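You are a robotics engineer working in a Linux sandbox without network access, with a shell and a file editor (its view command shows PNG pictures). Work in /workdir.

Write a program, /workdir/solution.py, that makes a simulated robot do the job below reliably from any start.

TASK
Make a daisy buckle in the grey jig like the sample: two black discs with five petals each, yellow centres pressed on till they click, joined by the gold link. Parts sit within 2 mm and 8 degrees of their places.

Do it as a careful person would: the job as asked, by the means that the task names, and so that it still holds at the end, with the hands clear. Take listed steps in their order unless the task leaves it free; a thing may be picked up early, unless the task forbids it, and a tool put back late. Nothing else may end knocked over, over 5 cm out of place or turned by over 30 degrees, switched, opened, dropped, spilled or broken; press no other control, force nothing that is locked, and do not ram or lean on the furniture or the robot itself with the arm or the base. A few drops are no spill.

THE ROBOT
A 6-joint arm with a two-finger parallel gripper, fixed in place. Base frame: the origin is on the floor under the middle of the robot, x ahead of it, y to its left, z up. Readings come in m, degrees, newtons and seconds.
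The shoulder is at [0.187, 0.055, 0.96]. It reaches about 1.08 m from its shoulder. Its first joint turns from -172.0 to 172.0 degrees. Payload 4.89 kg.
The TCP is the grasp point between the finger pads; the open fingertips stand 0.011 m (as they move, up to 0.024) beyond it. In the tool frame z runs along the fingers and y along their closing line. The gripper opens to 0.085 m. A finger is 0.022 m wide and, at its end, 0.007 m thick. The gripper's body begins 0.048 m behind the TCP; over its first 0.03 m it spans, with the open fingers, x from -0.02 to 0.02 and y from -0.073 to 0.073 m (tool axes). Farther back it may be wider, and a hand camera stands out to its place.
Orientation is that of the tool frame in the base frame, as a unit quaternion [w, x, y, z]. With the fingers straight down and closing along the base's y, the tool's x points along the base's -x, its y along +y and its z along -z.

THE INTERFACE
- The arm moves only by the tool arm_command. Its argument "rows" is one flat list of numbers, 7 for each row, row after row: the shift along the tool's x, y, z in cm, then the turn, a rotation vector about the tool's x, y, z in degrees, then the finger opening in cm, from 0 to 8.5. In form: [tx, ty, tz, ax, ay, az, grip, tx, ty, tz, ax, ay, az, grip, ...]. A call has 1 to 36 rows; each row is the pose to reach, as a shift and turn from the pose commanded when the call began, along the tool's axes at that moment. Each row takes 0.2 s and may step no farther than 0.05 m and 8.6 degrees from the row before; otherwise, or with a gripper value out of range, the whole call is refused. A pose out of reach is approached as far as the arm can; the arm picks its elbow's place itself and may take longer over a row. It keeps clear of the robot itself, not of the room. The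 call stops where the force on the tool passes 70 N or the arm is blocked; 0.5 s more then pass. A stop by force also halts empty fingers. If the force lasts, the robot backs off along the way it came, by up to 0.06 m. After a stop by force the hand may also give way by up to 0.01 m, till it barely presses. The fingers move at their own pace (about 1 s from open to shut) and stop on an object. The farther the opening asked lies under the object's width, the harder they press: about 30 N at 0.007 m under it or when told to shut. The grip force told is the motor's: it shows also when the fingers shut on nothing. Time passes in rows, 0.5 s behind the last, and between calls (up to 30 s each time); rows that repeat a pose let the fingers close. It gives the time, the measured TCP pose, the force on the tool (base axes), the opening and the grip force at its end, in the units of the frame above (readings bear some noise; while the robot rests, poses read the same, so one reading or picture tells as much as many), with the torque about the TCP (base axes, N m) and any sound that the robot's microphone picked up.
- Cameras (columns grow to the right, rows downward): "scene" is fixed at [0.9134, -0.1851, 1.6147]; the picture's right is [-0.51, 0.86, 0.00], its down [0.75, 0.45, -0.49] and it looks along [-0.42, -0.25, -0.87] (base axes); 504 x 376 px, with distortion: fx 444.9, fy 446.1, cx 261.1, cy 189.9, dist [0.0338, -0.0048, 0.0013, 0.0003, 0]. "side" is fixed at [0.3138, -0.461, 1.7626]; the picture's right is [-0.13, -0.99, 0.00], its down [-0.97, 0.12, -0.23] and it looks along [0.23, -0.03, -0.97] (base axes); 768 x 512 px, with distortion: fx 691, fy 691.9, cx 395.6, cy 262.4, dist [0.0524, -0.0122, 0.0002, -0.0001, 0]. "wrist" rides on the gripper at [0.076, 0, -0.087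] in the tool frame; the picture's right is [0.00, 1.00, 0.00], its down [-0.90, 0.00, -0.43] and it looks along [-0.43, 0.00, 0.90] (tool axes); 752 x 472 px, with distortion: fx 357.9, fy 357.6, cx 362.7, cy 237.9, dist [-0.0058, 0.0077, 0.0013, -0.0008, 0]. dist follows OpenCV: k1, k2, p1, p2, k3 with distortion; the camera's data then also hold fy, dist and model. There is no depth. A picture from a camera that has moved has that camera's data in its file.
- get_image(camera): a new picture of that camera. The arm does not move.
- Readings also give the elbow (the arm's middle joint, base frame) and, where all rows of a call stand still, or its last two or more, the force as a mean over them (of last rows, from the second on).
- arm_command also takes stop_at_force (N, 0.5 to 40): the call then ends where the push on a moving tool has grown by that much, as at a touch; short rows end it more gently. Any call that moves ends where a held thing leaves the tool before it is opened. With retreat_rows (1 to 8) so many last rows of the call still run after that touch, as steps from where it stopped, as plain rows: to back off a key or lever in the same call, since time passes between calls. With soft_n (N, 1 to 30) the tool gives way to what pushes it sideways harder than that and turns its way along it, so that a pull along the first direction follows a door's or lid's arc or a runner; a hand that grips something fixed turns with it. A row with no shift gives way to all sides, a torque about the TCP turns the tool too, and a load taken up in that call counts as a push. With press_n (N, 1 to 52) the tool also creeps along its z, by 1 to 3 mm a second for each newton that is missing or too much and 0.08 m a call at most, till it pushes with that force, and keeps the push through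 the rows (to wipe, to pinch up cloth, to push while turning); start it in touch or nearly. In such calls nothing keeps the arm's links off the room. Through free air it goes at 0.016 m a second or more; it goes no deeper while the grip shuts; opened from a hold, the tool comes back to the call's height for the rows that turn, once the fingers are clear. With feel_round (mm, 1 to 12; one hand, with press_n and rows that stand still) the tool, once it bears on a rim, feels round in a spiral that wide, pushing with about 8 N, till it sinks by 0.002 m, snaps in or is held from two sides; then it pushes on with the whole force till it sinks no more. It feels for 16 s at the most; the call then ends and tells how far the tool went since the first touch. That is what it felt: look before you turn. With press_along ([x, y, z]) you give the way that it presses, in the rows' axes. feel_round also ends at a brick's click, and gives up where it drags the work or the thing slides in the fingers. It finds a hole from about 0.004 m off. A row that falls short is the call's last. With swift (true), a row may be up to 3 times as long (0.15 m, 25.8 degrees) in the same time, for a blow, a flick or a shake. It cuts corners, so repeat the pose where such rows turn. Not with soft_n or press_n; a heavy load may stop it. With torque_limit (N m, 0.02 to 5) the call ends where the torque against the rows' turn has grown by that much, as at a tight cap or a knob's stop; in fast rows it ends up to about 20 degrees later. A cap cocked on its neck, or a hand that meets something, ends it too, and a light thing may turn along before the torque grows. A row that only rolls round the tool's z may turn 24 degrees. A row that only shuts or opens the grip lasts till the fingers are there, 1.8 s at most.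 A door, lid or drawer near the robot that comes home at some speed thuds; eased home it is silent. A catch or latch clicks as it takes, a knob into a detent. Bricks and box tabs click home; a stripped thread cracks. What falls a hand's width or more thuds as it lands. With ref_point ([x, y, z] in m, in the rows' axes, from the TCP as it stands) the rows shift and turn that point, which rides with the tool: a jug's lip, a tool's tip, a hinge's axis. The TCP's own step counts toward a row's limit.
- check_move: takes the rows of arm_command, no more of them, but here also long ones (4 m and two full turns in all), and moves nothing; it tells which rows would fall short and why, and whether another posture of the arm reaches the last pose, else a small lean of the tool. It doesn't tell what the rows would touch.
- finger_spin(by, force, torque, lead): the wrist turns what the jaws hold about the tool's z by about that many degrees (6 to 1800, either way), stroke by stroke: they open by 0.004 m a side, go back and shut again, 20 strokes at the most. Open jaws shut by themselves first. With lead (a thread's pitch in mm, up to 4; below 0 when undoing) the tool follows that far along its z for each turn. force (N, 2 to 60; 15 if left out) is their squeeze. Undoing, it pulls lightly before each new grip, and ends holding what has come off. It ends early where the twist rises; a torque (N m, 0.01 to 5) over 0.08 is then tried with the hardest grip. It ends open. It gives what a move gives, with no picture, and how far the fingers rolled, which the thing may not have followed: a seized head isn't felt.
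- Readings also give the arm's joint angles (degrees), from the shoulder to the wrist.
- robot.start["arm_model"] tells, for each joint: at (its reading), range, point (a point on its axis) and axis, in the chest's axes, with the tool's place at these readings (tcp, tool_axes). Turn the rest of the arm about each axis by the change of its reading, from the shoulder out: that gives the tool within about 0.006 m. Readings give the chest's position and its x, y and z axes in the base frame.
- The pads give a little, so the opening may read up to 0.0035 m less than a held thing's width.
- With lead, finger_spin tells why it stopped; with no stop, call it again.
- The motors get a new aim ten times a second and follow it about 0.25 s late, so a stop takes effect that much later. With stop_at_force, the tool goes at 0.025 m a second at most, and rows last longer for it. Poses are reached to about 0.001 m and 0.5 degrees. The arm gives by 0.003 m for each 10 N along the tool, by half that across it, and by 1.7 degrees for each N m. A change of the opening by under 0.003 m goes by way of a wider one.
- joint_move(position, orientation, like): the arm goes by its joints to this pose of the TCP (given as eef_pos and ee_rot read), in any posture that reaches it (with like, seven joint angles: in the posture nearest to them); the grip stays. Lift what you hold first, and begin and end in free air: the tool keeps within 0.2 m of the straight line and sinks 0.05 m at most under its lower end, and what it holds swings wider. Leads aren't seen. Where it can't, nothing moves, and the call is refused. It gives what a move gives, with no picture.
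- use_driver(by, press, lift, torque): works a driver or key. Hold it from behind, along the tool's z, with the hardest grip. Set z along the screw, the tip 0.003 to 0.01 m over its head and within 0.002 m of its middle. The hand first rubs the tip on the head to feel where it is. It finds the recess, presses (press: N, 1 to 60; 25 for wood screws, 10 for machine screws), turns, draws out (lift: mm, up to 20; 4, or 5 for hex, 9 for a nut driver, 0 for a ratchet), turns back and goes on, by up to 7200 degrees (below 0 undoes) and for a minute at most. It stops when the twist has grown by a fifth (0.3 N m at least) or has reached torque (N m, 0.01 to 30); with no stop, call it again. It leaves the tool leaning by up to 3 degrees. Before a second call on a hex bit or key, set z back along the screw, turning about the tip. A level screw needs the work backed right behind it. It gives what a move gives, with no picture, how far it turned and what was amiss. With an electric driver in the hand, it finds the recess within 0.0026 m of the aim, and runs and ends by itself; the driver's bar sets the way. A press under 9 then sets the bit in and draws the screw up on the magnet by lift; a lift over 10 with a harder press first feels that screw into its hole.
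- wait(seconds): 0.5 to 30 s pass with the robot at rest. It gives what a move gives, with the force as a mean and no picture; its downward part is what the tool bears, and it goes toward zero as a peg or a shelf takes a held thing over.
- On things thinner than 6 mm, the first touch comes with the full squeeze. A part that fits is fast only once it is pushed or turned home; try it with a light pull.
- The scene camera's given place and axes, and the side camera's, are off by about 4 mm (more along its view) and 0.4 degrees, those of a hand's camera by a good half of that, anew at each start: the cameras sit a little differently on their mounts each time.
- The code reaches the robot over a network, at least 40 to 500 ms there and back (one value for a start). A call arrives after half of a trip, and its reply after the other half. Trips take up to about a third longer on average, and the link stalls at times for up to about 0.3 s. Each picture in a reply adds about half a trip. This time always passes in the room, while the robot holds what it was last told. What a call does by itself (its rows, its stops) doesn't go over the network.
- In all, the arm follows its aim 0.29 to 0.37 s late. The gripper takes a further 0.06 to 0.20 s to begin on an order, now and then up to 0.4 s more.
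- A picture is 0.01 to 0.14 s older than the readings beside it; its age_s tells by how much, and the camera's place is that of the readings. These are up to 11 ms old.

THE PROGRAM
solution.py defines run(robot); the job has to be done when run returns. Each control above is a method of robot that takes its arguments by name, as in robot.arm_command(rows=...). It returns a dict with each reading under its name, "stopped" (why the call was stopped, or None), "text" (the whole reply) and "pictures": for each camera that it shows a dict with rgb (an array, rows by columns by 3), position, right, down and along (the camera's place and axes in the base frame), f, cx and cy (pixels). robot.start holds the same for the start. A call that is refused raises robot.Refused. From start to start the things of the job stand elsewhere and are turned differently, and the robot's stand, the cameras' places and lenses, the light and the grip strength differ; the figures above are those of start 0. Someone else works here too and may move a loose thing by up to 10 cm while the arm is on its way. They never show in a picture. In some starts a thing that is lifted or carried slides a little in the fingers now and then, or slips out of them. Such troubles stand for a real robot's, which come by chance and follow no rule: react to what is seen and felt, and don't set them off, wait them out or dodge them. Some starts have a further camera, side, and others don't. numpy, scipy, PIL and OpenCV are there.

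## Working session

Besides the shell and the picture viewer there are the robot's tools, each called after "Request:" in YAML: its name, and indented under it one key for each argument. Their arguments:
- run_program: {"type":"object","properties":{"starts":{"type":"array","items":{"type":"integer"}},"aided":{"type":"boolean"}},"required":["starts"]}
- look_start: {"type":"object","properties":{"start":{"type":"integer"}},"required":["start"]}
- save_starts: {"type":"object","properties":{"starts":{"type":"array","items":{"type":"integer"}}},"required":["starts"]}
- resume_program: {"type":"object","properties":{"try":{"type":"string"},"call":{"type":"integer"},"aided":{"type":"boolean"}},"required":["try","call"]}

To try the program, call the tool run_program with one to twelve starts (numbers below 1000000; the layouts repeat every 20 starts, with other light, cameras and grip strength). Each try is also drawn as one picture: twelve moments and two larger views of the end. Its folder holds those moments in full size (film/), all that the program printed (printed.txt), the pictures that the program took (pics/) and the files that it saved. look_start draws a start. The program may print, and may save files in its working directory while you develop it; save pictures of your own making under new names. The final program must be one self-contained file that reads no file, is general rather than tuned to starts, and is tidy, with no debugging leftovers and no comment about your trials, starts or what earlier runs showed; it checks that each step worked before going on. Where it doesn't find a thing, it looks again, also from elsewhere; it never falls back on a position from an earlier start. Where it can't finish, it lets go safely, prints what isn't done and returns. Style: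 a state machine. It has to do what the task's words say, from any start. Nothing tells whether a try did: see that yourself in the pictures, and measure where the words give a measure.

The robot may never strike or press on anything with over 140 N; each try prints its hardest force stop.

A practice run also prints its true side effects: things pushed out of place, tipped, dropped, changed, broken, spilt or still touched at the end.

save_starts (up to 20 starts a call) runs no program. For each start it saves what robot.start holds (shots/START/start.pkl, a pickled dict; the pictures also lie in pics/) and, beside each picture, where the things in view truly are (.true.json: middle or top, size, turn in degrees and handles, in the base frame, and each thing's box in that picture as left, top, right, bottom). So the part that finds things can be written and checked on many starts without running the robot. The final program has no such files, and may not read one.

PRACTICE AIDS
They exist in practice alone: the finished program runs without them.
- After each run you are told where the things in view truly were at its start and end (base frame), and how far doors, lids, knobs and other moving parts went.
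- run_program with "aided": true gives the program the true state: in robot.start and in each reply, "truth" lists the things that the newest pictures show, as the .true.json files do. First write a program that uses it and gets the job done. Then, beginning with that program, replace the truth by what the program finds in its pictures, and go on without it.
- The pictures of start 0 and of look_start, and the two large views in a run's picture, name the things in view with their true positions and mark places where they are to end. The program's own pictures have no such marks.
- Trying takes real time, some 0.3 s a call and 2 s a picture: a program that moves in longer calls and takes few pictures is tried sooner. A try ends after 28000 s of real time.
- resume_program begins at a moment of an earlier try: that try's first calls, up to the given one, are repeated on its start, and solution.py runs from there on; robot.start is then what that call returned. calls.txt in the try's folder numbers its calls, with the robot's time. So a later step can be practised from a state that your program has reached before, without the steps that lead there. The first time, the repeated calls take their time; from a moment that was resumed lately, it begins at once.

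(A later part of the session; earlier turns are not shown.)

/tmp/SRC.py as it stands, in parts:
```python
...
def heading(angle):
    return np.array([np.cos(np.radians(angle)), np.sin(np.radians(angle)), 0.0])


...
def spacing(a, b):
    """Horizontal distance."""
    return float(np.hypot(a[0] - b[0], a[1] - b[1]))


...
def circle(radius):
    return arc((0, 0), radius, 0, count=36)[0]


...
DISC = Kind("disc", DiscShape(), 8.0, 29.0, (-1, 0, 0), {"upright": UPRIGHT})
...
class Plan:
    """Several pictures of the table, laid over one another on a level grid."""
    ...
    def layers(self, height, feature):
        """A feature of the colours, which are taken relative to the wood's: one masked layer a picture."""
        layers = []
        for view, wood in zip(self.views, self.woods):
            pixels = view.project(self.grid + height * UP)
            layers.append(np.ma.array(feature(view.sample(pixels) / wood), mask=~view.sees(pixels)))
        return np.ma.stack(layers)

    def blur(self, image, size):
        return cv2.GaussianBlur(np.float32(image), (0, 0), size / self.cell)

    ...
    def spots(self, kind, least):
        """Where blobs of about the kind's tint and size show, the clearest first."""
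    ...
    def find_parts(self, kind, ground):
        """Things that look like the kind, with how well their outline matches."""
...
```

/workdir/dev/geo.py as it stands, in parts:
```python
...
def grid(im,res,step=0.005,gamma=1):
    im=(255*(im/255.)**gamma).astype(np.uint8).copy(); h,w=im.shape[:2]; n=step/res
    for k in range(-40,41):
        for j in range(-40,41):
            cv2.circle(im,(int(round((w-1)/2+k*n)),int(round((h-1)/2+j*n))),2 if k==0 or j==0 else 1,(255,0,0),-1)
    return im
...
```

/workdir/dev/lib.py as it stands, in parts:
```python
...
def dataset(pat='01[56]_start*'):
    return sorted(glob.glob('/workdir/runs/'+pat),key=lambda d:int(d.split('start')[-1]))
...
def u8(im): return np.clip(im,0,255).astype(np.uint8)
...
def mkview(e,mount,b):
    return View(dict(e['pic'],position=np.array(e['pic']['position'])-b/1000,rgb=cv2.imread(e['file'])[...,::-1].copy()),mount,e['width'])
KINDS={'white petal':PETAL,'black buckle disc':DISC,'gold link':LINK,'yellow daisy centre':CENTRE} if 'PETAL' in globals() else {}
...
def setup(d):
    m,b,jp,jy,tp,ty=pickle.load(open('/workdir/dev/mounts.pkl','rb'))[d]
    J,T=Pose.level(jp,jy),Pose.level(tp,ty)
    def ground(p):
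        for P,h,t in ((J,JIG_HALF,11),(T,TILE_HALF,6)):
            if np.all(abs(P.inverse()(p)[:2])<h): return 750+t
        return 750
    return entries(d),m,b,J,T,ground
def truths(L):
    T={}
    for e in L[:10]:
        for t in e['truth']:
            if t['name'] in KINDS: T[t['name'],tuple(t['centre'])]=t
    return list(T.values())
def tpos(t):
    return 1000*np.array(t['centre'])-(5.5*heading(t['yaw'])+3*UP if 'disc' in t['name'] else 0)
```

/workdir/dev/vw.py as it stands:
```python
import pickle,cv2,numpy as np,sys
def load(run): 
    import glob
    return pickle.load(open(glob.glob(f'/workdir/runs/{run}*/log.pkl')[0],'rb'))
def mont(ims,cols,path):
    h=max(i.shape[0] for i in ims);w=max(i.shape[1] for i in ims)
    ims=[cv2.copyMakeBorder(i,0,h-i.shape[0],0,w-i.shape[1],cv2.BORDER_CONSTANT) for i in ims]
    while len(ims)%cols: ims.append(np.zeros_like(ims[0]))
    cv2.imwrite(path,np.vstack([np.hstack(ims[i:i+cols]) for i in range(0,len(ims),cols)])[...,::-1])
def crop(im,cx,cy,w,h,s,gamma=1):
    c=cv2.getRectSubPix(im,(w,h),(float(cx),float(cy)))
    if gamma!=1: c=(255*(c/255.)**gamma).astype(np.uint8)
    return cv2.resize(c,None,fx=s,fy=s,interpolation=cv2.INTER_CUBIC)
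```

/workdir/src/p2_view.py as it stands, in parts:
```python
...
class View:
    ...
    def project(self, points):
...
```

```bash
cd /workdir; cat src/p2_view.py src/p3_parts.py
```

```text
# ---------------------------------------------------------------- pictures

class View:
    """A picture with its camera's model."""

    def __init__(self, picture, mount=None, opening=None):
        self.rgb = np.asarray(picture["rgb"], np.float32)
        u, _, vt = np.linalg.svd(np.array([picture["right"], picture["down"], picture["along"]]).T)
        self.given = Pose(1000 * np.array(picture["position"]), u @ vt)
        self.focal = np.array([picture["f"], picture.get("fy", picture["f"])])
        self.middle = np.array([picture["cx"], picture["cy"]])
        self.dist = np.array(picture.get("dist", np.zeros(5)), float)
        self.correct(np.zeros(6) if mount is None else mount)
        self.clear = np.zeros(self.rgb.shape[:2], np.uint8)
        self.clear[3:-3, 3:-3] = 1
        if opening is not None:
            self.hide_fingers(opening)

    def correct(self, mount):
        """Apply the camera's offset on its mount: a shift and a rotation vector."""
        self.camera = self.given @ Pose(np.array(mount[:3]), turn(mount[3:]))

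    def hide_fingers(self, opening):
        down = np.cross(CAMERA_ALONG, [0, 1, 0])
        on_tool = Pose(CAMERA_AT, np.array([[0, 1, 0], down, CAMERA_ALONG]).T)
        tool = self.given @ on_tool.inverse()
        inner, tip = opening / 2, finger_reach(opening)
        pad = [(x, y, z) for x in (-11.3, 11.3) for y in (inner - 0.3, inner + 7.8) for z in (tip + 0.3, tip - 38)]
        link = [(x, y, z) for x in (-9, 9) for y, z in ((inner + 4, tip - 9), (inner + 13, tip - 11),
                                                        (inner + 4, tip - 40), (inner + 19, tip - 36))]
        knuckle = [(x, y, z) for x in (-18, 18) for y, z in ((inner + 4, tip - 34), (inner + 29, tip - 40),
                                                             (inner + 4, -60), (inner + 50, -60))]
        palm = [(x, y, z) for x in (-20, 20) for y in (0, 30) for z in (-48, -65)]
        for block in (pad, link, knuckle, palm):
            for side in (-1, 1):
                corners = self.project(tool(np.array(block) * [1, side, 1]))
                cv2.fillConvexPoly(self.clear, cv2.convexHull(np.round(corners).astype(np.int32)), 0)

    def project(self, points):
        q = (np.asarray(points, float) - self.camera.p) @ self.camera.R
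        depth = np.maximum(q[..., 2], 1.0)
        x, y = np.clip(q[..., 0] / depth, -3, 3), np.clip(q[..., 1] / depth, -3, 3)
        k1, k2, p1, p2, k3 = self.dist
        r2 = x * x + y * y
        r2c = np.minimum(r2, 2.0)
        gain = 1 + r2c * (k1 + r2c * (k2 + r2c * k3))
        return self.middle + self.focal * np.stack([x * gain + 2 * p1 * x * y + p2 * (r2 + 2 * x * x),
                                                    y * gain + 2 * p2 * x * y + p1 * (r2 + 2 * y * y)], -1)

    def locate(self, pixel, z):
        """The point at that height which shows at the pixel."""
        matrix = np.array([[self.focal[0], 0, self.middle[0]], [0, self.focal[1], self.middle[1]], [0, 0, 1]])
        x, y = cv2.undistortPoints(np.reshape(pixel, (1, 1, 2)).astype(float), matrix, self.dist)[0, 0]
        ray = self.camera.R @ [x, y, 1]
        return self.camera.p + ray * (z - self.camera.p[2]) / ray[2]

    def sample(self, pixels):
        """The colours at an array (rows, columns, 2) of pixel places."""
        colours = cv2.remap(self.rgb, pixels.astype(np.float32), None, cv2.INTER_CUBIC,
                            borderMode=cv2.BORDER_REPLICATE)
        return np.maximum(colours, 0) + 6

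    def sees(self, pixels):
        x, y = np.moveaxis(np.round(pixels).astype(int), -1, 0)
        return self.clear[np.clip(y, 0, self.clear.shape[0] - 1), np.clip(x, 0, self.clear.shape[1] - 1)] > 0


def warmth(colours):
    """Log ratio of red to blue: grey lies about 0.5 under the wood's, yellow as much above it."""
    return np.log(colours[..., 0] / colours[..., 2])


# ---------------------------------------------------------------- edge models

class Drawing:
    """Level edges of a thing, as points with the direction in which the thing ends there."""

    def __init__(self, *curves):
        self.points = np.vstack([points for points, _ in curves])
        self.outward = np.vstack([outward for _, outward in curves])

    def edges(self, pose, view):
        pixels = view.project(pose(self.points))
        along = view.project(pose(self.points + 0.1 * np.cross(UP, self.outward))) - pixels
        return self.points, unit(along)[:, ::-1] * [-1, 1]


class Solid:
    """A convex thing, whose edge in a picture is its silhouette."""

    def __init__(self, corners):
        self.corners = np.array(corners, float)

    def edges(self, pose, view, count=48):
        pixels = view.project(pose(self.corners)).astype(np.float32)
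        ring = cv2.convexHull(pixels, returnPoints=False)[:, 0]
        ring = np.r_[ring, ring[0]]
        sides = np.diff(pixels[ring], axis=0)
        ends = np.r_[0, np.cumsum(np.linalg.norm(sides, axis=1))]
        places = (np.arange(count) + 0.5) * ends[-1] / count
        points = np.stack([np.interp(places, ends, self.corners[ring, k]) for k in range(3)], 1)
        return points, unit(sides[np.searchsorted(ends, places) - 1])[:, ::-1] * [1, -1]

    def resting(self, point, R, floor):
        """The pose over the point in which the thing touches the floor."""
        return Pose(at_height(point, floor - (self.corners @ R[2]).min()), R)


def unit(vectors):
    return vectors / np.maximum(np.linalg.norm(vectors, axis=-1, keepdims=True), 1e-9)


def arc(middle, radius, z, start=0.0, end=360.0, count=24):
    outward = np.array([heading(a) for a in start + (np.arange(count) + 0.5) * (end - start) / count])
    return at_height(middle, z) + radius * outward, outward


def lines(corners, z, pitch, closed=True):
    """Edges along a polygon whose corners run counter-clockwise."""
    corners = np.array([at_height(corner, z) for corner in corners])
    points, outward = [], []
    for a, b in zip(corners if closed else corners[:-1], np.roll(corners, -1, 0)):
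        count = max(1, int(np.linalg.norm(b - a) / pitch))
        points += [a + (b - a) * (k + 0.5) / count for k in range(count)]
        outward += [unit(np.cross(b - a, UP))] * count
    return np.array(points), np.array(outward)


def rectangle(half_x, half_y):
    return [(half_x, half_y), (-half_x, half_y), (-half_x, -half_y), (half_x, -half_y)]


def find_edges(view, pixels, normals, reach):
    """For each expected edge: how many pixels along its normal the edge lies, and its contrast."""
    steps = np.arange(-reach - 1.5, reach + 1.6, 0.5)
    across = pixels[:, None] + steps[:, None] * normals[:, None]
    along = normals[:, None, ::-1] * [1, -1]
    profile = sum(view.sample(across + k * along) for k in (-1, 0, 1))
    slope = np.linalg.norm((profile[:, 4:] - profile[:, :-4]) / (profile.mean(1, keepdims=True)), axis=2)
    steps = steps[3:-3]
    before, peak, after = slope[:, :-2], slope[:, 1:-1], slope[:, 2:]
    merit = np.where((peak >= before) & (peak >= after), peak, 0) / (1 + (steps / reach) ** 2)
    best = np.arange(len(pixels)), merit.argmax(1)
    before, peak, after = before[best], peak[best], after[best]
    offsets = steps[best[1]] + 0.25 * np.clip((after - before) / (2 * peak - before - after + 1e-6), -1, 1)
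    return offsets, peak * (merit[best] > 0)


@dataclass
class Fit:
    pose: Pose
    score: float     # the share of the visible edges that the pictures bear out
    seen: float      # the share of the edges that was visible
    mount: np.ndarray = None


LEVEL = (20, 20, 0, 0, 0, 20)
FREE = (5, 5, 5, 20, 20, 20)


def fit(model, pose, views, freedom=LEVEL, reaches=(4, 2, 1.5), mount=None):
    """Bring the model's edges onto those in the pictures.

    freedom tells how far the pose may shift along and turn about the base's axes.
    With mount, the camera's offset on its mount is fitted too."""
    spread = np.array(freedom, float) if mount is None else np.r_[freedom, 3, 3, 3, 0.4, 0.4, 0.4]
    free = np.flatnonzero(spread)
    start = pose

    def apply(values):
        change = np.zeros(12)
        change[free] = values
        if mount is not None:
            for view in views:
                view.correct(mount + change[6:])
        return Pose(start.p + change[:3], turn(change[3:6]) @ start.R), change[6:]

    def observe(reach):
        found = []
        for view in views:
            points, normals = model.edges(pose, view)
            pixels = view.project(pose(points))
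            offsets, contrast = find_edges(view, pixels, normals, reach)
            visible = view.sees(pixels + 2 * normals) & view.sees(pixels - 2 * normals)
            found.append((view, points, normals, ((pixels * normals).sum(1) + offsets), visible,
                          visible * np.minimum(contrast / 0.15, 1)))
        return found

    def misfit(values):
        trial, _ = apply(values)
        return np.concatenate([(view.project(trial(points)) * normals).sum(1) - place
                               for view, points, normals, place, _, _ in found])

    values = np.zeros(len(free))
    for reach in reaches:
        found = observe(reach)
        trust = np.concatenate([entry[5] for entry in found])
        error = misfit(values)
        jacobian = np.array([(misfit(values + 0.01 * e) - error) / 0.01 for e in np.eye(len(free))]).T
        step = np.zeros(len(free))
        for scale in np.geomspace(reach, 0.4, 6):
            weighted = jacobian.T * trust / (1 + ((error + jacobian @ step) / scale) ** 2)
            step = -np.linalg.solve(weighted @ jacobian + np.diag(spread[free] ** -2.0),
                                    weighted @ error + values / spread[free] ** 2)
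        values = values + step
        pose, change = apply(values)
    found = observe(2)
    trust, visible = (np.concatenate([entry[k] for entry in found]) for k in (5, 4))
    score = (trust / (1 + (misfit(values) / 0.7) ** 2)).sum() / max(visible.sum(), 1)
    return Fit(pose, float(score), float(visible.mean()), None if mount is None else mount + change)


# ---------------------------------------------------------------- the parts

def stack(*layers):
    """Corners of a solid from (outline, z) layers."""
    return np.vstack([np.c_[np.asarray(outline)[:, :2], np.full(len(outline), z)] for outline, z in layers])


def circle(radius):
    return arc((0, 0), radius, 0, count=36)[0]


class DiscShape(Solid):
    """A disc and its tab, which points along x."""

    def __init__(self, lowest=-4.0):
        super().__init__(stack((circle(29), lowest), (circle(29), 4.0)))
        self.tab = Drawing(lines([(30.5, -7), (40, -7), (40, 7), (30.5, 7)], 0.4, 1.5, closed=False))

    def edges(self, pose, view, count=72):
        points, normals = super().edges(pose, view, count)
        rim = (points[:, 0] < 0) | (abs(points[:, 1]) > 8.5)
        tab_points, tab_normals = self.tab.edges(pose, view)
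        return np.vstack([points[rim], tab_points]), np.vstack([normals[rim], tab_normals])


@dataclass(eq=False)
class Kind:
    """A kind of part. Its frame sits half its height up; a petal's x points to its round end."""
    name: str
    shape: Solid
    height: float
    radius: float
    tint: tuple      # weights of log red, green and blue under which it outshines its surroundings
    rests: dict      # the ways in which it may lie, each with its orientations


HALF_PETAL = np.array([(-8.8, 1.5), (-5, 3.6), (-0.3, 5.3), (4, 5.9), (7.4, 4.5), (9.2, 1.8)])
PETAL_OUTLINE = 0.99 * np.vstack([HALF_PETAL * [1, -1], HALF_PETAL[::-1]])
UPRIGHT = [np.eye(3)]

DISC = Kind("disc", DiscShape(), 8.0, 29.0, (-1, 0, 0), {"upright": UPRIGHT})
PETAL = Kind("petal", Solid(stack((PETAL_OUTLINE, -5), (PETAL_OUTLINE, 3.2), (0.65 * PETAL_OUTLINE, 4.9))),
             10.0, 9.0, (0, 0, 1),
             {"upright": UPRIGHT,
              "side": [rot("y", -20) @ rot("x", roll) for roll in (90, -90)],
              "leaning": [rot(axis, tilt) for axis in "xy" for tilt in (38, -38)]})
CENTRE = Kind("centre", Solid(stack((circle(6.4), -6), (circle(6.4), 3.3), (circle(4.2), 5.9))),
              12.0, 6.5, (0.5, 0.5, -1),
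              {"upright": UPRIGHT, "side": [rot("y", 90)], "leaning": [rot("y", 35)]})
LINK = Kind("link", Solid(stack((rectangle(13, 6.5), -4.5), (rectangle(13, 6.5), 4.3))),
            9.0, 13.0, (1, 0, -1),
            {"upright": UPRIGHT, "side": [rot("x", 90)], "leaning": [rot("x", 35), rot("y", 25)]})

JIG_HALF = (85.0, 42.0)
JIG_TOP = 11.0
POCKET_FLOOR = 8.0
POCKET_AT = 43.0
JIG_EDGES = Drawing(lines(rectangle(*JIG_HALF), JIG_TOP, 5),
                    arc((POCKET_AT, 0), 29.7, JIG_TOP, -160, 160), arc((-POCKET_AT, 0), 29.7, JIG_TOP, 20, 340))
TILE_HALF = (100.0, 82.5)
TILE_TOP = 6.0
TILE_EDGES = Drawing(lines(rectangle(*TILE_HALF), TILE_TOP, 6))
DISC_IN_POCKET = DiscShape(lowest=-1.0)

# Places of the parts in the frame of the disc that bears them.
PETAL_SEATS = [Pose.level(17.1 * heading(angle) + 7.2 * UP, angle) for angle in (180, 108, -108, 36, -36)]
CENTRE_SEAT = Pose.level(11.2 * UP, 0)
TAB_PIN = np.array([35.0, 0.0, 0.4])


# ---------------------------------------------------------------- finding things

@dataclass(eq=False)
class Part:
    kind: Kind
    pose: Pose
    lie: str = "upright"
    score: float = 0.0


def top_colours(view, pose, points):
    return view.sample(view.project(pose(points))[None])[0]


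def upper_face(view, part):
    """How deep the mark is that the part shows upwards: groove, pin hole or link holes."""
    if part.kind is PETAL:
        across = np.arange(-3, 3.1, 0.5)
        grid = np.array([(x, y, 4.0) for y in across for x in range(-3, 7)])
        profile = np.log(top_colours(view, part.pose, grid).sum(1)).reshape(len(across), -1).mean(1)
        return float(((profile[:-8] + profile[8:]) / 2 - profile[4:-4]).max())
    if part.kind is CENTRE:
        hole, solid = 1.0 * circle(1) + 5.0 * UP, circle(4.6) + 6.0 * UP
    else:
        hole = np.vstack([circle(2.0) + (x, 0, 4.3) for x in (-8, 8)])
        solid = circle(3.0) + 4.3 * UP
    return float(np.log(top_colours(view, part.pose, solid)[:, 0].mean()
                        / top_colours(view, part.pose, hole)[:, 0].mean()))


def match_outline(view, kind, point, floor, within, lies, yaw_step):
    """For each way of lying, the pose near the point whose outline best matches the picture."""
    middle = np.round(view.project(at_height(point, floor + kind.height / 2)))
    scale = view.focal[0] / np.linalg.norm(view.camera.p - at_height(point, floor))
    slack = int(np.ceil(within * scale))
    half = slack + int(2.2 * (kind.radius + 4) * scale)
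    grid = middle + np.stack(np.meshgrid(*[np.arange(-half, half + 1)] * 2), -1)
    tint = cv2.GaussianBlur(np.log(view.sample(grid)) @ np.float32(kind.tint), (0, 0), 1.0)
    slope_y, slope_x = np.gradient(tint) * view.sees(grid)
    shifts = np.stack(np.meshgrid(*[np.arange(-slack, slack + 1, 1 + slack // 16)] * 2), -1).reshape(-1, 2)
    best = {}
    for lie in lies:
        for R in kind.rests[lie]:
            for yaw in range(0, 360, 360 if kind is CENTRE and lie == "upright" else yaw_step):
                pose = kind.shape.resting(point, rot("z", yaw) @ R, floor)
                points, normals = kind.shape.edges(pose, view, 28)
                pixels = np.round(view.project(pose(points)) - middle).astype(int) + half
                x, y = np.moveaxis(np.clip(pixels + shifts[:, None], 0, 2 * half), -1, 0)
                fall = -(slope_x[y, x] * normals[:, 0] + slope_y[y, x] * normals[:, 1])
                scores = (fall / (abs(fall) + 0.04)).mean(1)
                key = lie, id(R)
                if key not in best or scores.max() > best[key].score:
                    ray = view.project(pose.p) + shifts[scores.argmax()]
                    best[key] = Part(kind, Pose(view.locate(ray, pose.p[2]), pose.R), lie, float(scores.max()))
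    return sorted(best.values(), key=lambda part: -part.score)


class Plan:
    """Several pictures of the table, laid over one another on a level grid."""

    def __init__(self, views, middle, half, cell):
        self.views, self.cell = views, cell
        x, y = np.meshgrid(*[np.arange(-h, h + cell / 2, cell) for h in half])
        self.grid = at_height(middle, TABLE) + np.stack([x, y, 0 * x], -1)
        self.woods = [self.wood_colour(view) for view in views]

    def wood_colour(self, view):
        pixels = view.project(self.grid[::3, ::3])
        colours = view.sample(pixels)[view.sees(pixels)]
        if len(colours) < 50:
            return np.ones(3, np.float32)
        colours = colours[colours[:, 0] > 0.5 * np.percentile(colours[:, 0], 90)]
        warm = warmth(colours)
        return np.median(colours[abs(warm - np.percentile(warm, 65, method="nearest")) < 0.08], axis=0)

    def layers(self, height, feature):
        """A feature of the colours, which are taken relative to the wood's: one masked layer a picture."""
        layers = []
        for view, wood in zip(self.views, self.woods):
            pixels = view.project(self.grid + height * UP)
            layers.append(np.ma.array(feature(view.sample(pixels) / wood), mask=~view.sees(pixels)))
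        return np.ma.stack(layers)

    def blur(self, image, size):
        return cv2.GaussianBlur(np.float32(image), (0, 0), size / self.cell)

    def find_slab(self, half, top):
        """The pose of the grey rectangle of this size, and how clearly it shows."""
        grey = self.layers(top, lambda c: (warmth(c) < -0.2) & (c[..., 0] > 0.35)).mean(0).filled(0)
        size = int((np.hypot(*half) + 15) / self.cell)
        x, y = np.meshgrid(*[self.cell * np.arange(-size, size + 1)] * 2)
        best = None, 0.0
        for yaw in range(0, 180, 3):
            c, s, _ = heading(yaw)
            outside = np.maximum(abs(c * x + s * y) - half[0], abs(c * y - s * x) - half[1])
            inner, ring = outside < 0, (outside > 3) & (outside < 12)
            match = cv2.filter2D(np.float32(grey), -1, np.float32(inner / inner.sum() - ring / ring.sum()))
            _, peak, _, (i, j) = cv2.minMaxLoc(match)
            if peak > best[1]:
                best = Pose.level(self.grid[j, i], yaw), peak
        return best

    def spots(self, kind, least):
        """Where blobs of about the kind's tint and size show, the clearest first."""
        size = 14.0 if kind is DISC else 3.0

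        def blobs(colours):
            tint = np.log(colours) @ np.float32(kind.tint)
            return self.blur(tint, size) - self.blur(tint, 2.5 * size)

        strength = np.float32(np.ma.median(self.layers(kind.height, blobs), axis=0).filled(0))
        window = np.ones((2 * int(max(9, size * 2) / self.cell) + 1,) * 2, np.uint8)
        peaks = (strength == cv2.dilate(strength, window)) & (strength > least)
        return self.grid[peaks][np.argsort(-strength[peaks])]

    def find_parts(self, kind, ground):
        """Things that look like the kind, with how well their outline matches."""
        parts = []
        for spot in self.spots(kind, 0.25 if kind is DISC else 0.05)[:60]:
            around = spot + kind.height * UP + 1.2 * circle(kind.radius)[::4]
            views = [view for view in self.views if view.sees(view.project(around)).all()]
            if views:
                view = min(views, key=lambda view: spacing(view.camera.p, spot))
                lies = [lie for lie in kind.rests if lie != "leaning"]
                parts.append(match_outline(view, kind, spot, ground(spot), 6, lies, 20)[0])
        return parts
```

```bash
cd /workdir; cat dev/lib.py; cat dev/c1.py; cat /tmp/cal.py
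```

```text
import sys,glob,json,pickle,os,time
import cv2,numpy as np
from vw import mont,crop
SRC=''.join(open(f).read() for f in sorted(glob.glob('/workdir/src/p*.py')))
exec(compile(SRC,'SRC','exec'))
open('/tmp/SRC.py','w').write(SRC)
def dataset(pat='01[56]_start*'):
    return sorted(glob.glob('/workdir/runs/'+pat),key=lambda d:int(d.split('start')[-1]))
def entries(d):
    L=json.load(open(d+'/log.json'))
    for n,e in enumerate(L): e['file']=f'{d}/d{n:03d}.png'; e['n']=n
    return L
def view(e,mount=None):
    return View(dict(e['pic'],rgb=cv2.imread(e['file'])[...,::-1].copy()),mount,e['width'])
def label(im,s,col=(255,0,0),at=(3,12),sc=0.4):
    im=np.ascontiguousarray(im); cv2.putText(im,str(s),at,0,sc,col,1); return im
def u8(im): return np.clip(im,0,255).astype(np.uint8)
def overlay(v,model,pose,s=3,size=None,gamma=0.8):
    P,n=model.edges(pose,v); uv=v.project(pose(P)); c=np.round((uv.min(0)+uv.max(0))/2)
    w,h=size if size else (np.ptp(uv,axis=0)+20).astype(int)
    im=crop(u8(v.rgb),*c,int(w),int(h),s,gamma)
    for q,m,ok in zip((uv-c+[w/2,h/2])*s-0.5,n,v.sees(uv)): cv2.line(im,tuple(np.round(q).astype(int)),tuple(np.round(q+2*m).astype(int)),(255,0,0) if ok else (0,0,255),1)
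    return im
def bias(L): return np.mean([1000*np.array(e['pic']['position'])-np.array(e['p'])-np.array(e['R'])@CAMERA_AT for e in L[:10]],0)
def mkview(e,mount,b):
    return View(dict(e['pic'],position=np.array(e['pic']['position'])-b/1000,rgb=cv2.imread(e['file'])[...,::-1].copy()),mount,e['width'])
KINDS={'white petal':PETAL,'black buckle disc':DISC,'gold link':LINK,'yellow daisy centre':CENTRE} if 'PETAL' in globals() else {}
np.set_printoptions(precision=2,suppress=True,linewidth=170)
def setup(d):
    m,b,jp,jy,tp,ty=pickle.load(open('/workdir/dev/mounts.pkl','rb'))[d]
    J,T=Pose.level(jp,jy),Pose.level(tp,ty)
    def ground(p):
        for P,h,t in ((J,JIG_HALF,11),(T,TILE_HALF,6)):
            if np.all(abs(P.inverse()(p)[:2])<h): return 750+t
        return 750
    return entries(d),m,b,J,T,ground
def truths(L):
    T={}
    for e in L[:10]:
        for t in e['truth']:
            if t['name'] in KINDS: T[t['name'],tuple(t['centre'])]=t
    return list(T.values())
def tpos(t):
    return 1000*np.array(t['centre'])-(5.5*heading(t['yaw'])+3*UP if 'disc' in t['name'] else 0)

import json
def findjig(v):
    P,im,ok=v.plan(np.array([650,-350,761.]),350,450,3)
    w=warmth(im); br=(im[...,1]>np.log(60))&ok
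    g=((w<np.percentile(w[br],65)-0.25)&br).astype(np.float32)
    best=(-1,)
    X,Y=np.meshgrid(np.arange(-40,41)*3.,np.arange(-40,41)*3.)
    for a in range(0,180,3):
        s,t=np.cos(np.radians(a)),np.sin(np.radians(a))
        d=np.maximum(abs(X*s+Y*t)-85,abs(-X*t+Y*s)-42)
        k=(d<0)/(d<0).sum()-((d>3)&(d<12))/((d>3)&(d<12)).sum()
        m=cv2.filter2D(g,-1,k.astype(np.float32)); _,mx,_,(i,j)=cv2.minMaxLoc(m)
        best=max(best,(mx,P[j,i,0],P[j,i,1],a))
    return best
def aim(pt,yaw,lean,dist):
    R=hand_down(yaw,lean); return Pose(np.array(pt,float)-R@(CAMERA_AT+CAMERA_ALONG*dist),R)
def run(robot):
    a=Arm(robot); LOG=[]
    def snap(name,**kw):
        d=robot.get_image(camera='wrist'); p=d['pictures']['wrist']
        n=len(LOG); cv2.imwrite(f'd{n:03d}.png',np.asarray(p['rgb'])[...,::-1])
        LOG.append(dict(name=name,pic={k:(np.asarray(v).tolist()) for k,v in p.items() if k!='rgb'},truth=d.get('truth'),width=a.width,p=a.pose.p.tolist(),R=a.pose.R.tolist(),**kw))
        json.dump(LOG,open('log.json','w'))
    def go(P,z=None):
        tip=lambda Q:(Q.p+Q.R[:,2]*24)[2]
        if tip(a.aim)<795: a.move(a.aim.shifted(UP*(800-tip(a.aim))))
        if tip(P)<795 and spacing(P.p,a.aim.p)>60: a.move(P.shifted(UP*(800-tip(P))))
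        a.move(P)
    b=findjig(View(robot.start['pictures']['scene'])); J=np.array([b[1],b[2],761.]); print(b)
    a.grip(0)
    go(aim([600,-330,750],0,20,480)); snap('high',J=J.tolist())
    for dy in (-140,80,300):
        for lean in (20,10,0,-10):
            P=aim(J+[-40,dy,0],0,lean,300)
            if a.reaches(P): go(P); snap('survey'); break
    a.grip(85)
    az=bearing(J-[60,0,0])
    for yaw,lean,d in ((0,0,190),(-90,0,190),(-90,25,200),(70,10,190),(az,-25,190),(az-130,10,230)):
        for l in (lean,lean-8,lean-16):
            P=aim(J+heading(yaw)*-10,yaw,l,d)
            if a.reaches(P): go(P); snap('jig'); break
    T={}
    for c in ('scene','side'):
        if c in robot.start['pictures']:
            for t in robot.get_image(camera=c)['truth']: T[(t['name'],tuple(t['centre']))]=t
    for t in robot.start['truth']+sum([e['truth'] for e in LOG],[]): T[(t['name'],tuple(t['centre']))]=t
    T=sorted([t for t in T.values() if t['name'] in('white petal','black buckle disc','gold link','yellow daisy centre')],key=lambda t:t['centre'][1])
    for t in T:
        c=1000*np.array(t['centre']); az=bearing(c-[60,0,0]); disc='disc' in t['name']
        if abs(a.opening-(70 if disc else 24))>1: a.grip(70 if disc else 24)
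        for dy,lean in ((0,25),(45,25),(70,25),(0,10),(0,0),(0,-10),(0,-20),(0,-30)):
            P=aim(c,az+dy,lean,170)
            if a.reaches(P): go(P); snap('inspect',t=t); break
        y=wrap(t['yaw']-az); y=az+(y if abs(y)<90 else wrap(y+180))
        for yy in ([y] if not t['tilt'] else [y,y-90 if y>az else y+90]):
          for lean in (0,-10,-20,-30):
            P=Pose(at_height(c,t['foot_top_z'][0]*1000+26+finger_reach(a.opening)),hand_down(yy,lean))
            if a.reaches(P): go(P); snap('pre',t=t); break
    go(aim(J,0,0,250))
import sys; sys.path.insert(0,'/workdir/dev')
from lib import *
M={}
for d in dataset():
    L=entries(d); b=bias(L); V=[mkview(e,None,b) for e in L if e['name'] in('jig','survey')]
    J,sc=Plan(V[:3],L[0]['J'],(260,450),3).find_slab(JIG_HALF,JIG_TOP)
    f=fit(JIG_EDGES,J,V,reaches=(12,9,6,4),mount=np.zeros(6)); f=fit(JIG_EDGES,f.pose,V,reaches=(3,2,1.5),mount=f.mount)
    T,ts=Plan(V[:3],L[0]['J'],(260,450),3).find_slab(TILE_HALF,TILE_TOP); g=fit(TILE_EDGES,T,V[:3],reaches=(6,4,2))
    print(d[-7:],round(sc,2),f.pose.p[:2],round(f.pose.yaw,2),round(f.score,2),f.mount,'tile',round(ts,2),g.pose.p[:2],round(g.pose.yaw,1),round(g.score,2))
    M[d]=(f.mount,b,f.pose.p,f.pose.yaw,g.pose.p,g.pose.yaw)
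pickle.dump(M,open('/workdir/dev/mounts.pkl','wb'))
for d in dataset():
    L,m,b,J,T,ground=setup(d); V=[mkview(e,m,b) for e in L[1:4]]; t0=time.time()
    P=Plan(V,J.p+[-30,95,0],(230,425),1.5); TR=truths(L); out=[]
    for name,k in KINDS.items():
        ps=P.find_parts(k,ground); tr=[t for t in TR if t['name']==name]
        good=[max([p.score for p in ps if spacing(p.pose.p,tpos(t))<5],default=0) for t in tr]
        bad=sorted([(round(p.score,2),*np.round(p.pose.p-J.p)[:2].astype(int).tolist()) for p in ps if all(spacing(p.pose.p,tpos(t))>=(5 if t['name']==name else 12) for t in TR if t['name']==name or {KINDS[t['name']],k}=={LINK,CENTRE})],reverse=True)
        out.append(f"{k.name} {len(ps)} {np.round(sorted(good)[:2],2)} {bad[:2]}")
    print(d[-7:],round(time.time()-t0,1),' | '.join(out))
```

View /workdir/start0/pics/000_side.png

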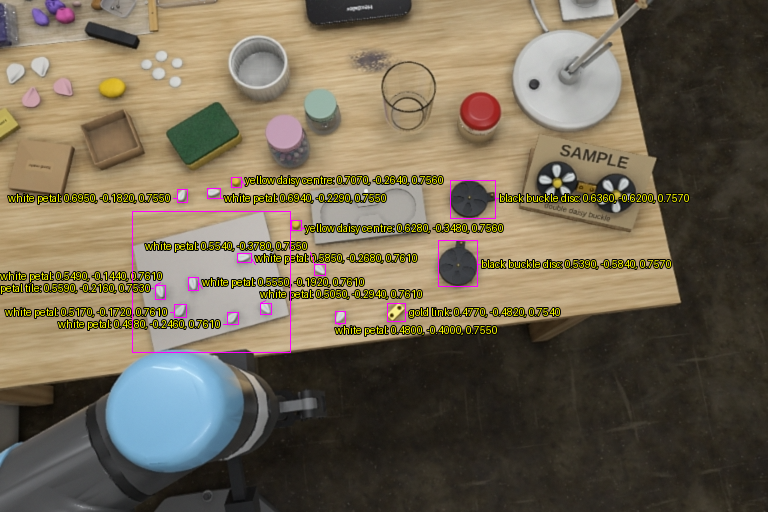

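```bash
cd /workdir; cat dev/vw.py | head -60; cat > /tmp/a.py <<'E'
import sys; sys.path.insert(0,'/workdir/dev')
from lib import *
d=dataset()[1]
L,m,b,J,T,ground=setup(d); V=[mkview(e,m,b) for e in L[1:4]]
ims=[]
for v in V:
    im=u8(v.rgb).copy()
    for t in truths(L):
        q=v.project(tpos(t)); cv2.circle(im,tuple(np.round(q).astype(int)),16,(255,0,0),1)
    ims.append(im)
cv2.imwrite('/workdir/v/a.png',np.vstack([np.hstack(ims[:2]),np.hstack([ims[2],0*ims[2]])])[...,::-1])
for t in truths(L): print(t['name'],tpos(t)-J.p,t['yaw'],t['tilt'])
E
python3 /tmp/a.py
```

```text
import pickle,cv2,numpy as np,sys
def load(run): 
    import glob
    return pickle.load(open(glob.glob(f'/workdir/runs/{run}*/log.pkl')[0],'rb'))
def mont(ims,cols,path):
    h=max(i.shape[0] for i in ims);w=max(i.shape[1] for i in ims)
    ims=[cv2.copyMakeBorder(i,0,h-i.shape[0],0,w-i.shape[1],cv2.BORDER_CONSTANT) for i in ims]
    while len(ims)%cols: ims.append(np.zeros_like(ims[0]))
    cv2.imwrite(path,np.vstack([np.hstack(ims[i:i+cols]) for i in range(0,len(ims),cols)])[...,::-1])
def crop(im,cx,cy,w,h,s,gamma=1):
    c=cv2.getRectSubPix(im,(w,h),(float(cx),float(cy)))
    if gamma!=1: c=(255*(c/255.)**gamma).astype(np.uint8)
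    return cv2.resize(c,None,fx=s,fy=s,interpolation=cv2.INTER_CUBIC)
black buckle disc [-105.55 -134.25    4.  ] -10.0 0
white petal [-160.14  295.8     5.  ] -64.0 0
white petal [-98.14 243.8   11.  ] -7.0 0
white petal [-152.14  153.8     5.  ] -7.0 0
white petal [-164.14   93.8     5.  ] -21.0 0
white petal [-46.14 291.8   11.  ] 7.0 0
black buckle disc [  -4.65 -159.92    4.  ] -74.0 0
white petal [-46.14 243.8   11.  ] 2.0 0
white petal [-46.14 195.8   11.  ] 13.0 0
white petal [-70.14  98.8    5.  ] -14.0 180
white petal [-68.14 375.8    5.  ] -143.0 0
white petal [ 65.86 234.8    5.  ] -84.0 0
gold link [-81.14  61.8    4.  ] -54.0 0
yellow daisy centre [ -8.14 196.8   12.  ] -40.0 0
yellow daisy centre [-27.14 120.8   12.  ] 134.0 0
```

View /workdir/v/a.png

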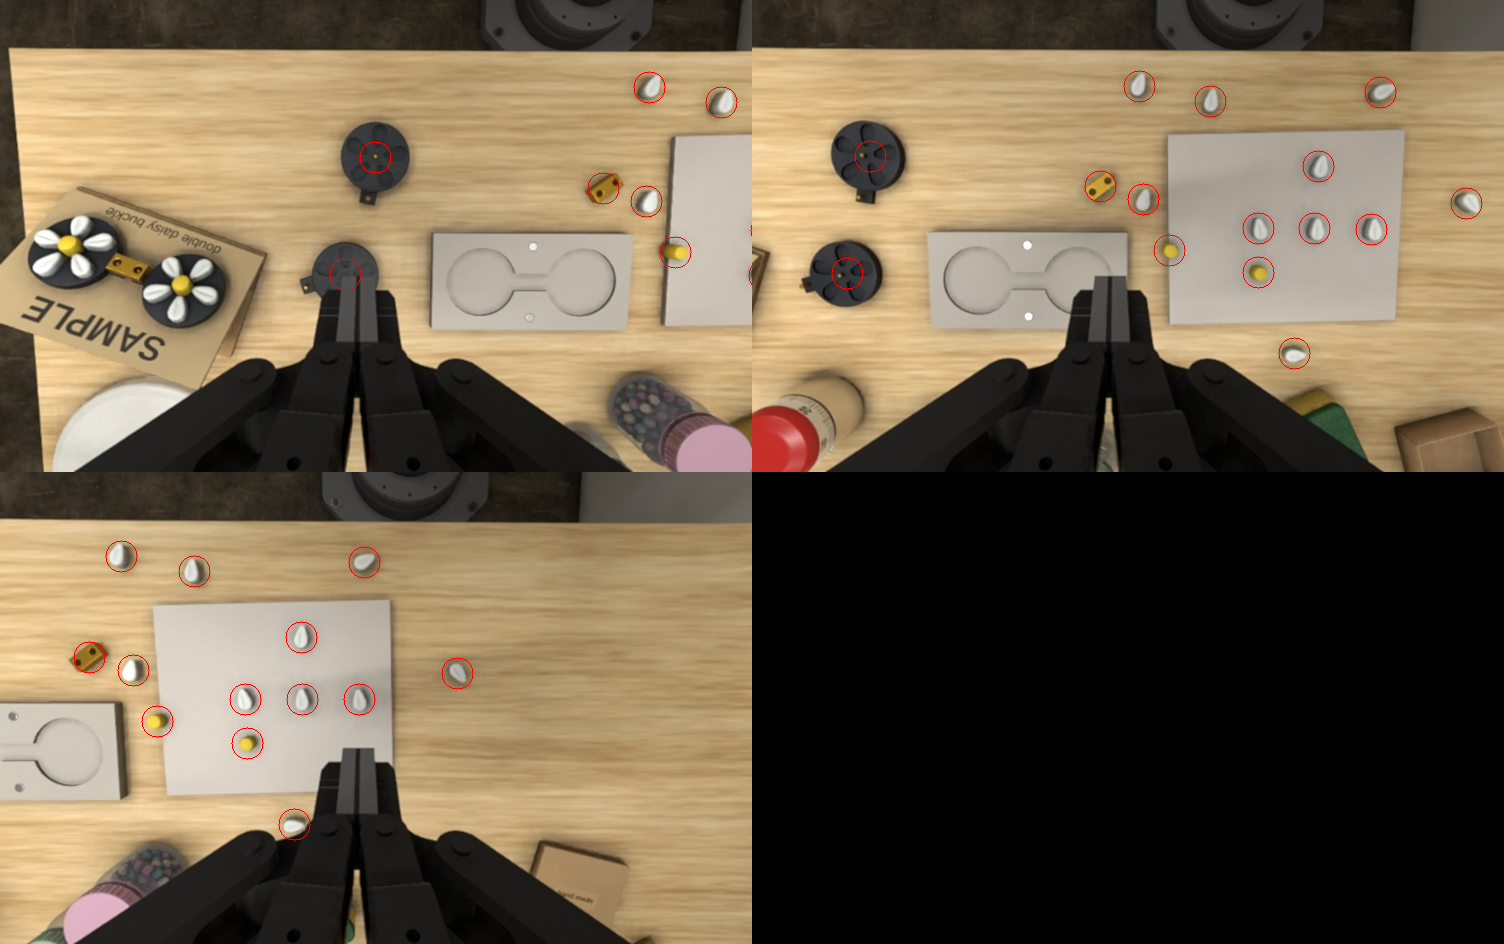

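```bash
cd /workdir; cat > /tmp/a.py <<'E'
import sys; sys.path.insert(0,'/workdir/dev')
from lib import *
for d in dataset()[:6]:
    L,m,b,J,T,ground=setup(d); V=[mkview(e,m,b) for e in L[1:4]]; t0=time.time()
    P=Plan(V,J.p+[-30,95,0],(230,425),1.5); TR=truths(L); out=[]
    for name,k in KINDS.items():
        sp=P.spots(k,0.25 if k is DISC else 0.05)
        ps=P.find_parts(k,ground)
        for t in TR:
            if t['name']!=name: continue
            ds=[spacing(s,tpos(t)) for s in sp]; i=int(np.argmin(ds))
            p=min(ps,key=lambda p:spacing(p.pose.p,tpos(t)))
            if spacing(p.pose.p,tpos(t))>3: print(d[-7:],k.name,(tpos(t)-J.p).round(),t['tilt'],'spot rank',i,round(ds[i],1),'part',round(spacing(p.pose.p,tpos(t)),1),p.lie,round(p.score,2))
E
python3 /tmp/a.py
```

```text
_start2 petal [-46. 244.  11.] 0 spot rank 89 2.3 part 79.8 upright 0.28
_start2 petal [-46. 196.  11.] 0 spot rank 93 2.3 part 99.8 side 0.45
_start2 petal [-54. 135.  11.] 0 spot rank 68 2.5 part 71.7 upright 0.76
_start2 petal [ 73. 317.   5.] 0 spot rank 12 0.4 part 4.3 side 0.77
_start2 petal [  6. 244.  11.] 0 spot rank 97 4.2 part 35.7 upright 0.28
_start3 petal [-98. 244.  11.] 0 spot rank 77 1.8 part 82.8 upright 0.8
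_start3 petal [-46. 292.  11.] 0 spot rank 75 3.1 part 48.7 upright 0.21
_start3 petal [-46. 244.  11.] 0 spot rank 83 2.3 part 80.6 upright 0.21
_start3 petal [-46. 196.  11.] 0 spot rank 92 2.3 part 99.6 upright 0.83
_start3 petal [ 66. 235.   5.] 0 spot rank 12 4.0 part 3.1 side 0.74
_start5 petal [-117.  226.   11.] 0 spot rank 68 3.3 part 49.7 upright 0.7
_start5 petal [-73. 240.  11.] 0 spot rank 65 2.0 part 52.7 upright 0.7
_start5 petal [-32. 196.  11.] 0 spot rank 71 0.9 part 47.8 side 0.4
_start5 petal [ 90. 338.   5.] 0 spot rank 10 2.1 part 3.6 side 0.68
_start5 petal [ 57. 306.   5.] 0 spot rank 12 0.4 part 5.5 side 0.75
_start6 petal [-99. 188.  11.] 0 spot rank 62 0.6 part 86.2 upright 0.82
_start6 petal [-25. 305.  11.] 0 spot rank 49 2.2 part 4.0 side 0.49
_start6 petal [-57. 282.  11.] 0 spot rank 64 1.6 part 43.4 side 0.49
_start6 petal [-16. 198.  11.] 0 spot rank 85 2.5 part 55.9 upright 0.61
_start6 petal [ 10. 337.   9.] 32 spot rank 29 3.1 part 6.5 side 0.67
_start6 petal [ 10. 277.  11.] 0 spot rank 51 4.5 part 3.8 side 0.51
_start6 centre [ 68. 198.   6.] 0 spot rank 2 10.1 part 57.4 side 0.23
_start7 petal [-89. 282.  11.] 0 spot rank 88 1.4 part 85.3 upright 0.78
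_start7 petal [-153.  212.    5.] 0 spot rank 14 2.9 part 4.0 side 0.74
_start7 petal [-20. 323.  11.] 0 spot rank 73 3.0 part 21.5 upright 0.2
_start7 petal [-37. 286.  11.] 0 spot rank 91 2.0 part 53.3 upright 0.2
_start7 petal [-22. 248.  11.] 0 spot rank 82 1.0 part 78.4 upright 0.2
_start7 petal [ 11. 338.  11.] 0 spot rank 33 3.5 part 3.2 side 0.53
_start7 petal [ 14. 290.  11.] 0 spot rank 64 3.1 part 35.1 upright 0.2
_start7 disc [ -14. -156.    4.] 0 spot rank 0 8.7 part 3.6 upright 0.65
_start8 petal [-103.  195.   11.] 0 spot rank 71 0.3 part 74.8 side 0.73
_start8 petal [-51. 243.  11.] 0 spot rank 83 0.8 part 77.4 upright 0.26
_start8 petal [-66. 191.  11.] 0 spot rank 65 1.4 part 107.0 side 0.4
_start8 petal [-51. 147.  11.] 0 spot rank 98 3.9 part 61.9 side 0.4
_start8 petal [ -9. 251.  11.] 0 spot rank 87 2.2 part 35.0 upright 0.26
_start8 disc [ -18. -153.    4.] 0 spot rank 0 11.6 part 9.5 upright 0.48
```

```bash
cd /workdir; cat > /tmp/a.py <<'E'
import sys; sys.path.insert(0,'/workdir/dev')
from lib import *
def spots(self,kind,least,c=0.03):
    radii=np.arange(22,34,self.cell) if kind is DISC else np.arange(4.5,kind.radius+4,self.cell)
    def enclosure(colours):
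        sy,sx=np.gradient(self.blur(np.log(colours)@np.float32(kind.tint),1.0),self.cell)
        falls=[]
        size=int(radii[-1]/self.cell)+1
        for a in range(0,360,20):
            dx,dy,_=heading(a)
            k=np.zeros((2*size+1,)*2,np.uint8)
            k[np.round(size+dy*radii/self.cell).astype(int),np.round(size+dx*radii/self.cell).astype(int)]=1
            fall=np.maximum(cv2.dilate(np.float32(-dx*sx-dy*sy),k),0)
            falls.append(fall/(fall+c))
        return self.blur(np.sort(falls,axis=0)[:12].mean(0),1.5)
    strength=np.float32(self.layers(kind.height/2+3,enclosure).max(0).filled(0))
    window=np.ones((2*int(max(10,kind.radius)/self.cell)+1,)*2,np.uint8)
    peaks=(strength==cv2.dilate(strength,window))&(strength>least)
    o=np.argsort(-strength[peaks])
    return self.grid[peaks][o],strength[peaks][o],strength
for d in dataset():
    L,m,b,J,T,ground=setup(d); V=[mkview(e,m,b) for e in L[1:4]]; t0=time.time()
    P=Plan(V,J.p+[-30,110,0],(200,400),1.5); TR=truths(L); out=[]
    for name,k in KINDS.items():
        sp,st,im=spots(P,k,0.1)
        r=[]
        for t in TR:
            if t['name']!=name: continue
            ds=[spacing(s,tpos(t)) for s in sp]; i=int(np.argmin(ds)); r.append((round(float(st[i]),2),i,round(ds[i])))
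        out.append(f'{k.name} {sorted(r)[:2]} {max(x[2] for x in r)}')
    print(d[-7:],round(time.time()-t0,1),*out)
E
python3 /tmp/a.py
```

```text
_start2 2.2 petal [(0.74, 14, 4), (0.74, 15, 4)] 4 disc [(0.86, 1, 2), (0.9, 0, 2)] 2 link [(0.88, 0, 4)] 4 centre [(0.85, 2, 2), (0.86, 1, 2)] 2
_start3 1.9 petal [(0.72, 15, 4), (0.73, 14, 4)] 5 disc [(0.86, 1, 2), (0.87, 0, 0)] 2 link [(0.87, 2, 2)] 2 centre [(0.86, 1, 1), (0.88, 0, 1)] 1
_start5 1.7 petal [(0.72, 16, 5), (0.75, 12, 4)] 5 disc [(0.85, 1, 1), (0.9, 0, 1)] 1 link [(0.86, 1, 2)] 2 centre [(0.85, 1, 2), (0.86, 0, 2)] 2
_start6 1.6 petal [(0.69, 17, 5), (0.7, 14, 4)] 5 disc [(0.87, 1, 1), (0.88, 0, 4)] 4 link [(0.87, 0, 2)] 2 centre [(0.8, 2, 8), (0.83, 1, 2)] 8
_start7 1.6 petal [(0.71, 12, 5), (0.72, 11, 3)] 5 disc [(0.85, 1, 1), (0.9, 0, 2)] 2 link [(0.86, 0, 2)] 2 centre [(0.85, 0, 2), (0.85, 1, 1)] 2
_start8 1.5 petal [(0.71, 15, 1), (0.71, 16, 3)] 4 disc [(0.85, 1, 4), (0.87, 0, 2)] 4 link [(0.85, 1, 2)] 2 centre [(0.83, 1, 1), (0.87, 0, 1)] 1
_start9 1.6 petal [(0.72, 12, 2), (0.72, 13, 4)] 5 disc [(0.16, 42, 35), (0.85, 1, 1)] 35 link [(0.88, 0, 5)] 5 centre [(0.82, 2, 8), (0.83, 1, 3)] 8
start11 1.7 petal [(0.69, 16, 4), (0.71, 14, 4)] 4 disc [(0.85, 1, 1), (0.91, 0, 2)] 2 link [(0.88, 1, 5)] 5 centre [(0.85, 1, 1), (0.88, 0, 1)] 1
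start13 1.4 petal [(0.71, 14, 6), (0.71, 15, 3)] 6 disc [(0.86, 1, 1), (0.91, 0, 1)] 1 link [(0.84, 3, 10)] 10 centre [(0.86, 2, 2), (0.88, 0, 2)] 2
start14 1.5 petal [(0.7, 16, 8), (0.73, 14, 5)] 8 disc [(0.86, 0, 2), (0.86, 1, 3)] 3 link [(0.84, 2, 3)] 3 centre [(0.86, 1, 1), (0.88, 0, 3)] 3
start15 1.8 petal [(0.75, 14, 4), (0.76, 11, 2)] 5 disc [(0.88, 0, 3), (0.88, 1, 2)] 3 link [(0.89, 1, 5)] 5 centre [(0.83, 1, 10), (0.88, 0, 0)] 10
start16 1.8 petal [(0.63, 19, 1), (0.72, 14, 4)] 5 disc [(0.72, 1, 7), (0.9, 0, 2)] 7 link [(0.85, 2, 2)] 2 centre [(0.86, 1, 3), (0.88, 0, 2)] 3
start18 1.4 petal [(0.73, 14, 4), (0.73, 15, 3)] 6 disc [(0.87, 1, 3), (0.88, 0, 4)] 4 link [(0.85, 0, 11)] 11 centre [(0.61, 3, 12), (0.81, 1, 9)] 12
start19 1.4 petal [(0.75, 15, 4), (0.75, 16, 3)] 4 disc [(0.79, 1, 3), (0.87, 0, 3)] 3 link [(0.87, 1, 3)] 3 centre [(0.83, 1, 4), (0.88, 0, 2)] 4
```

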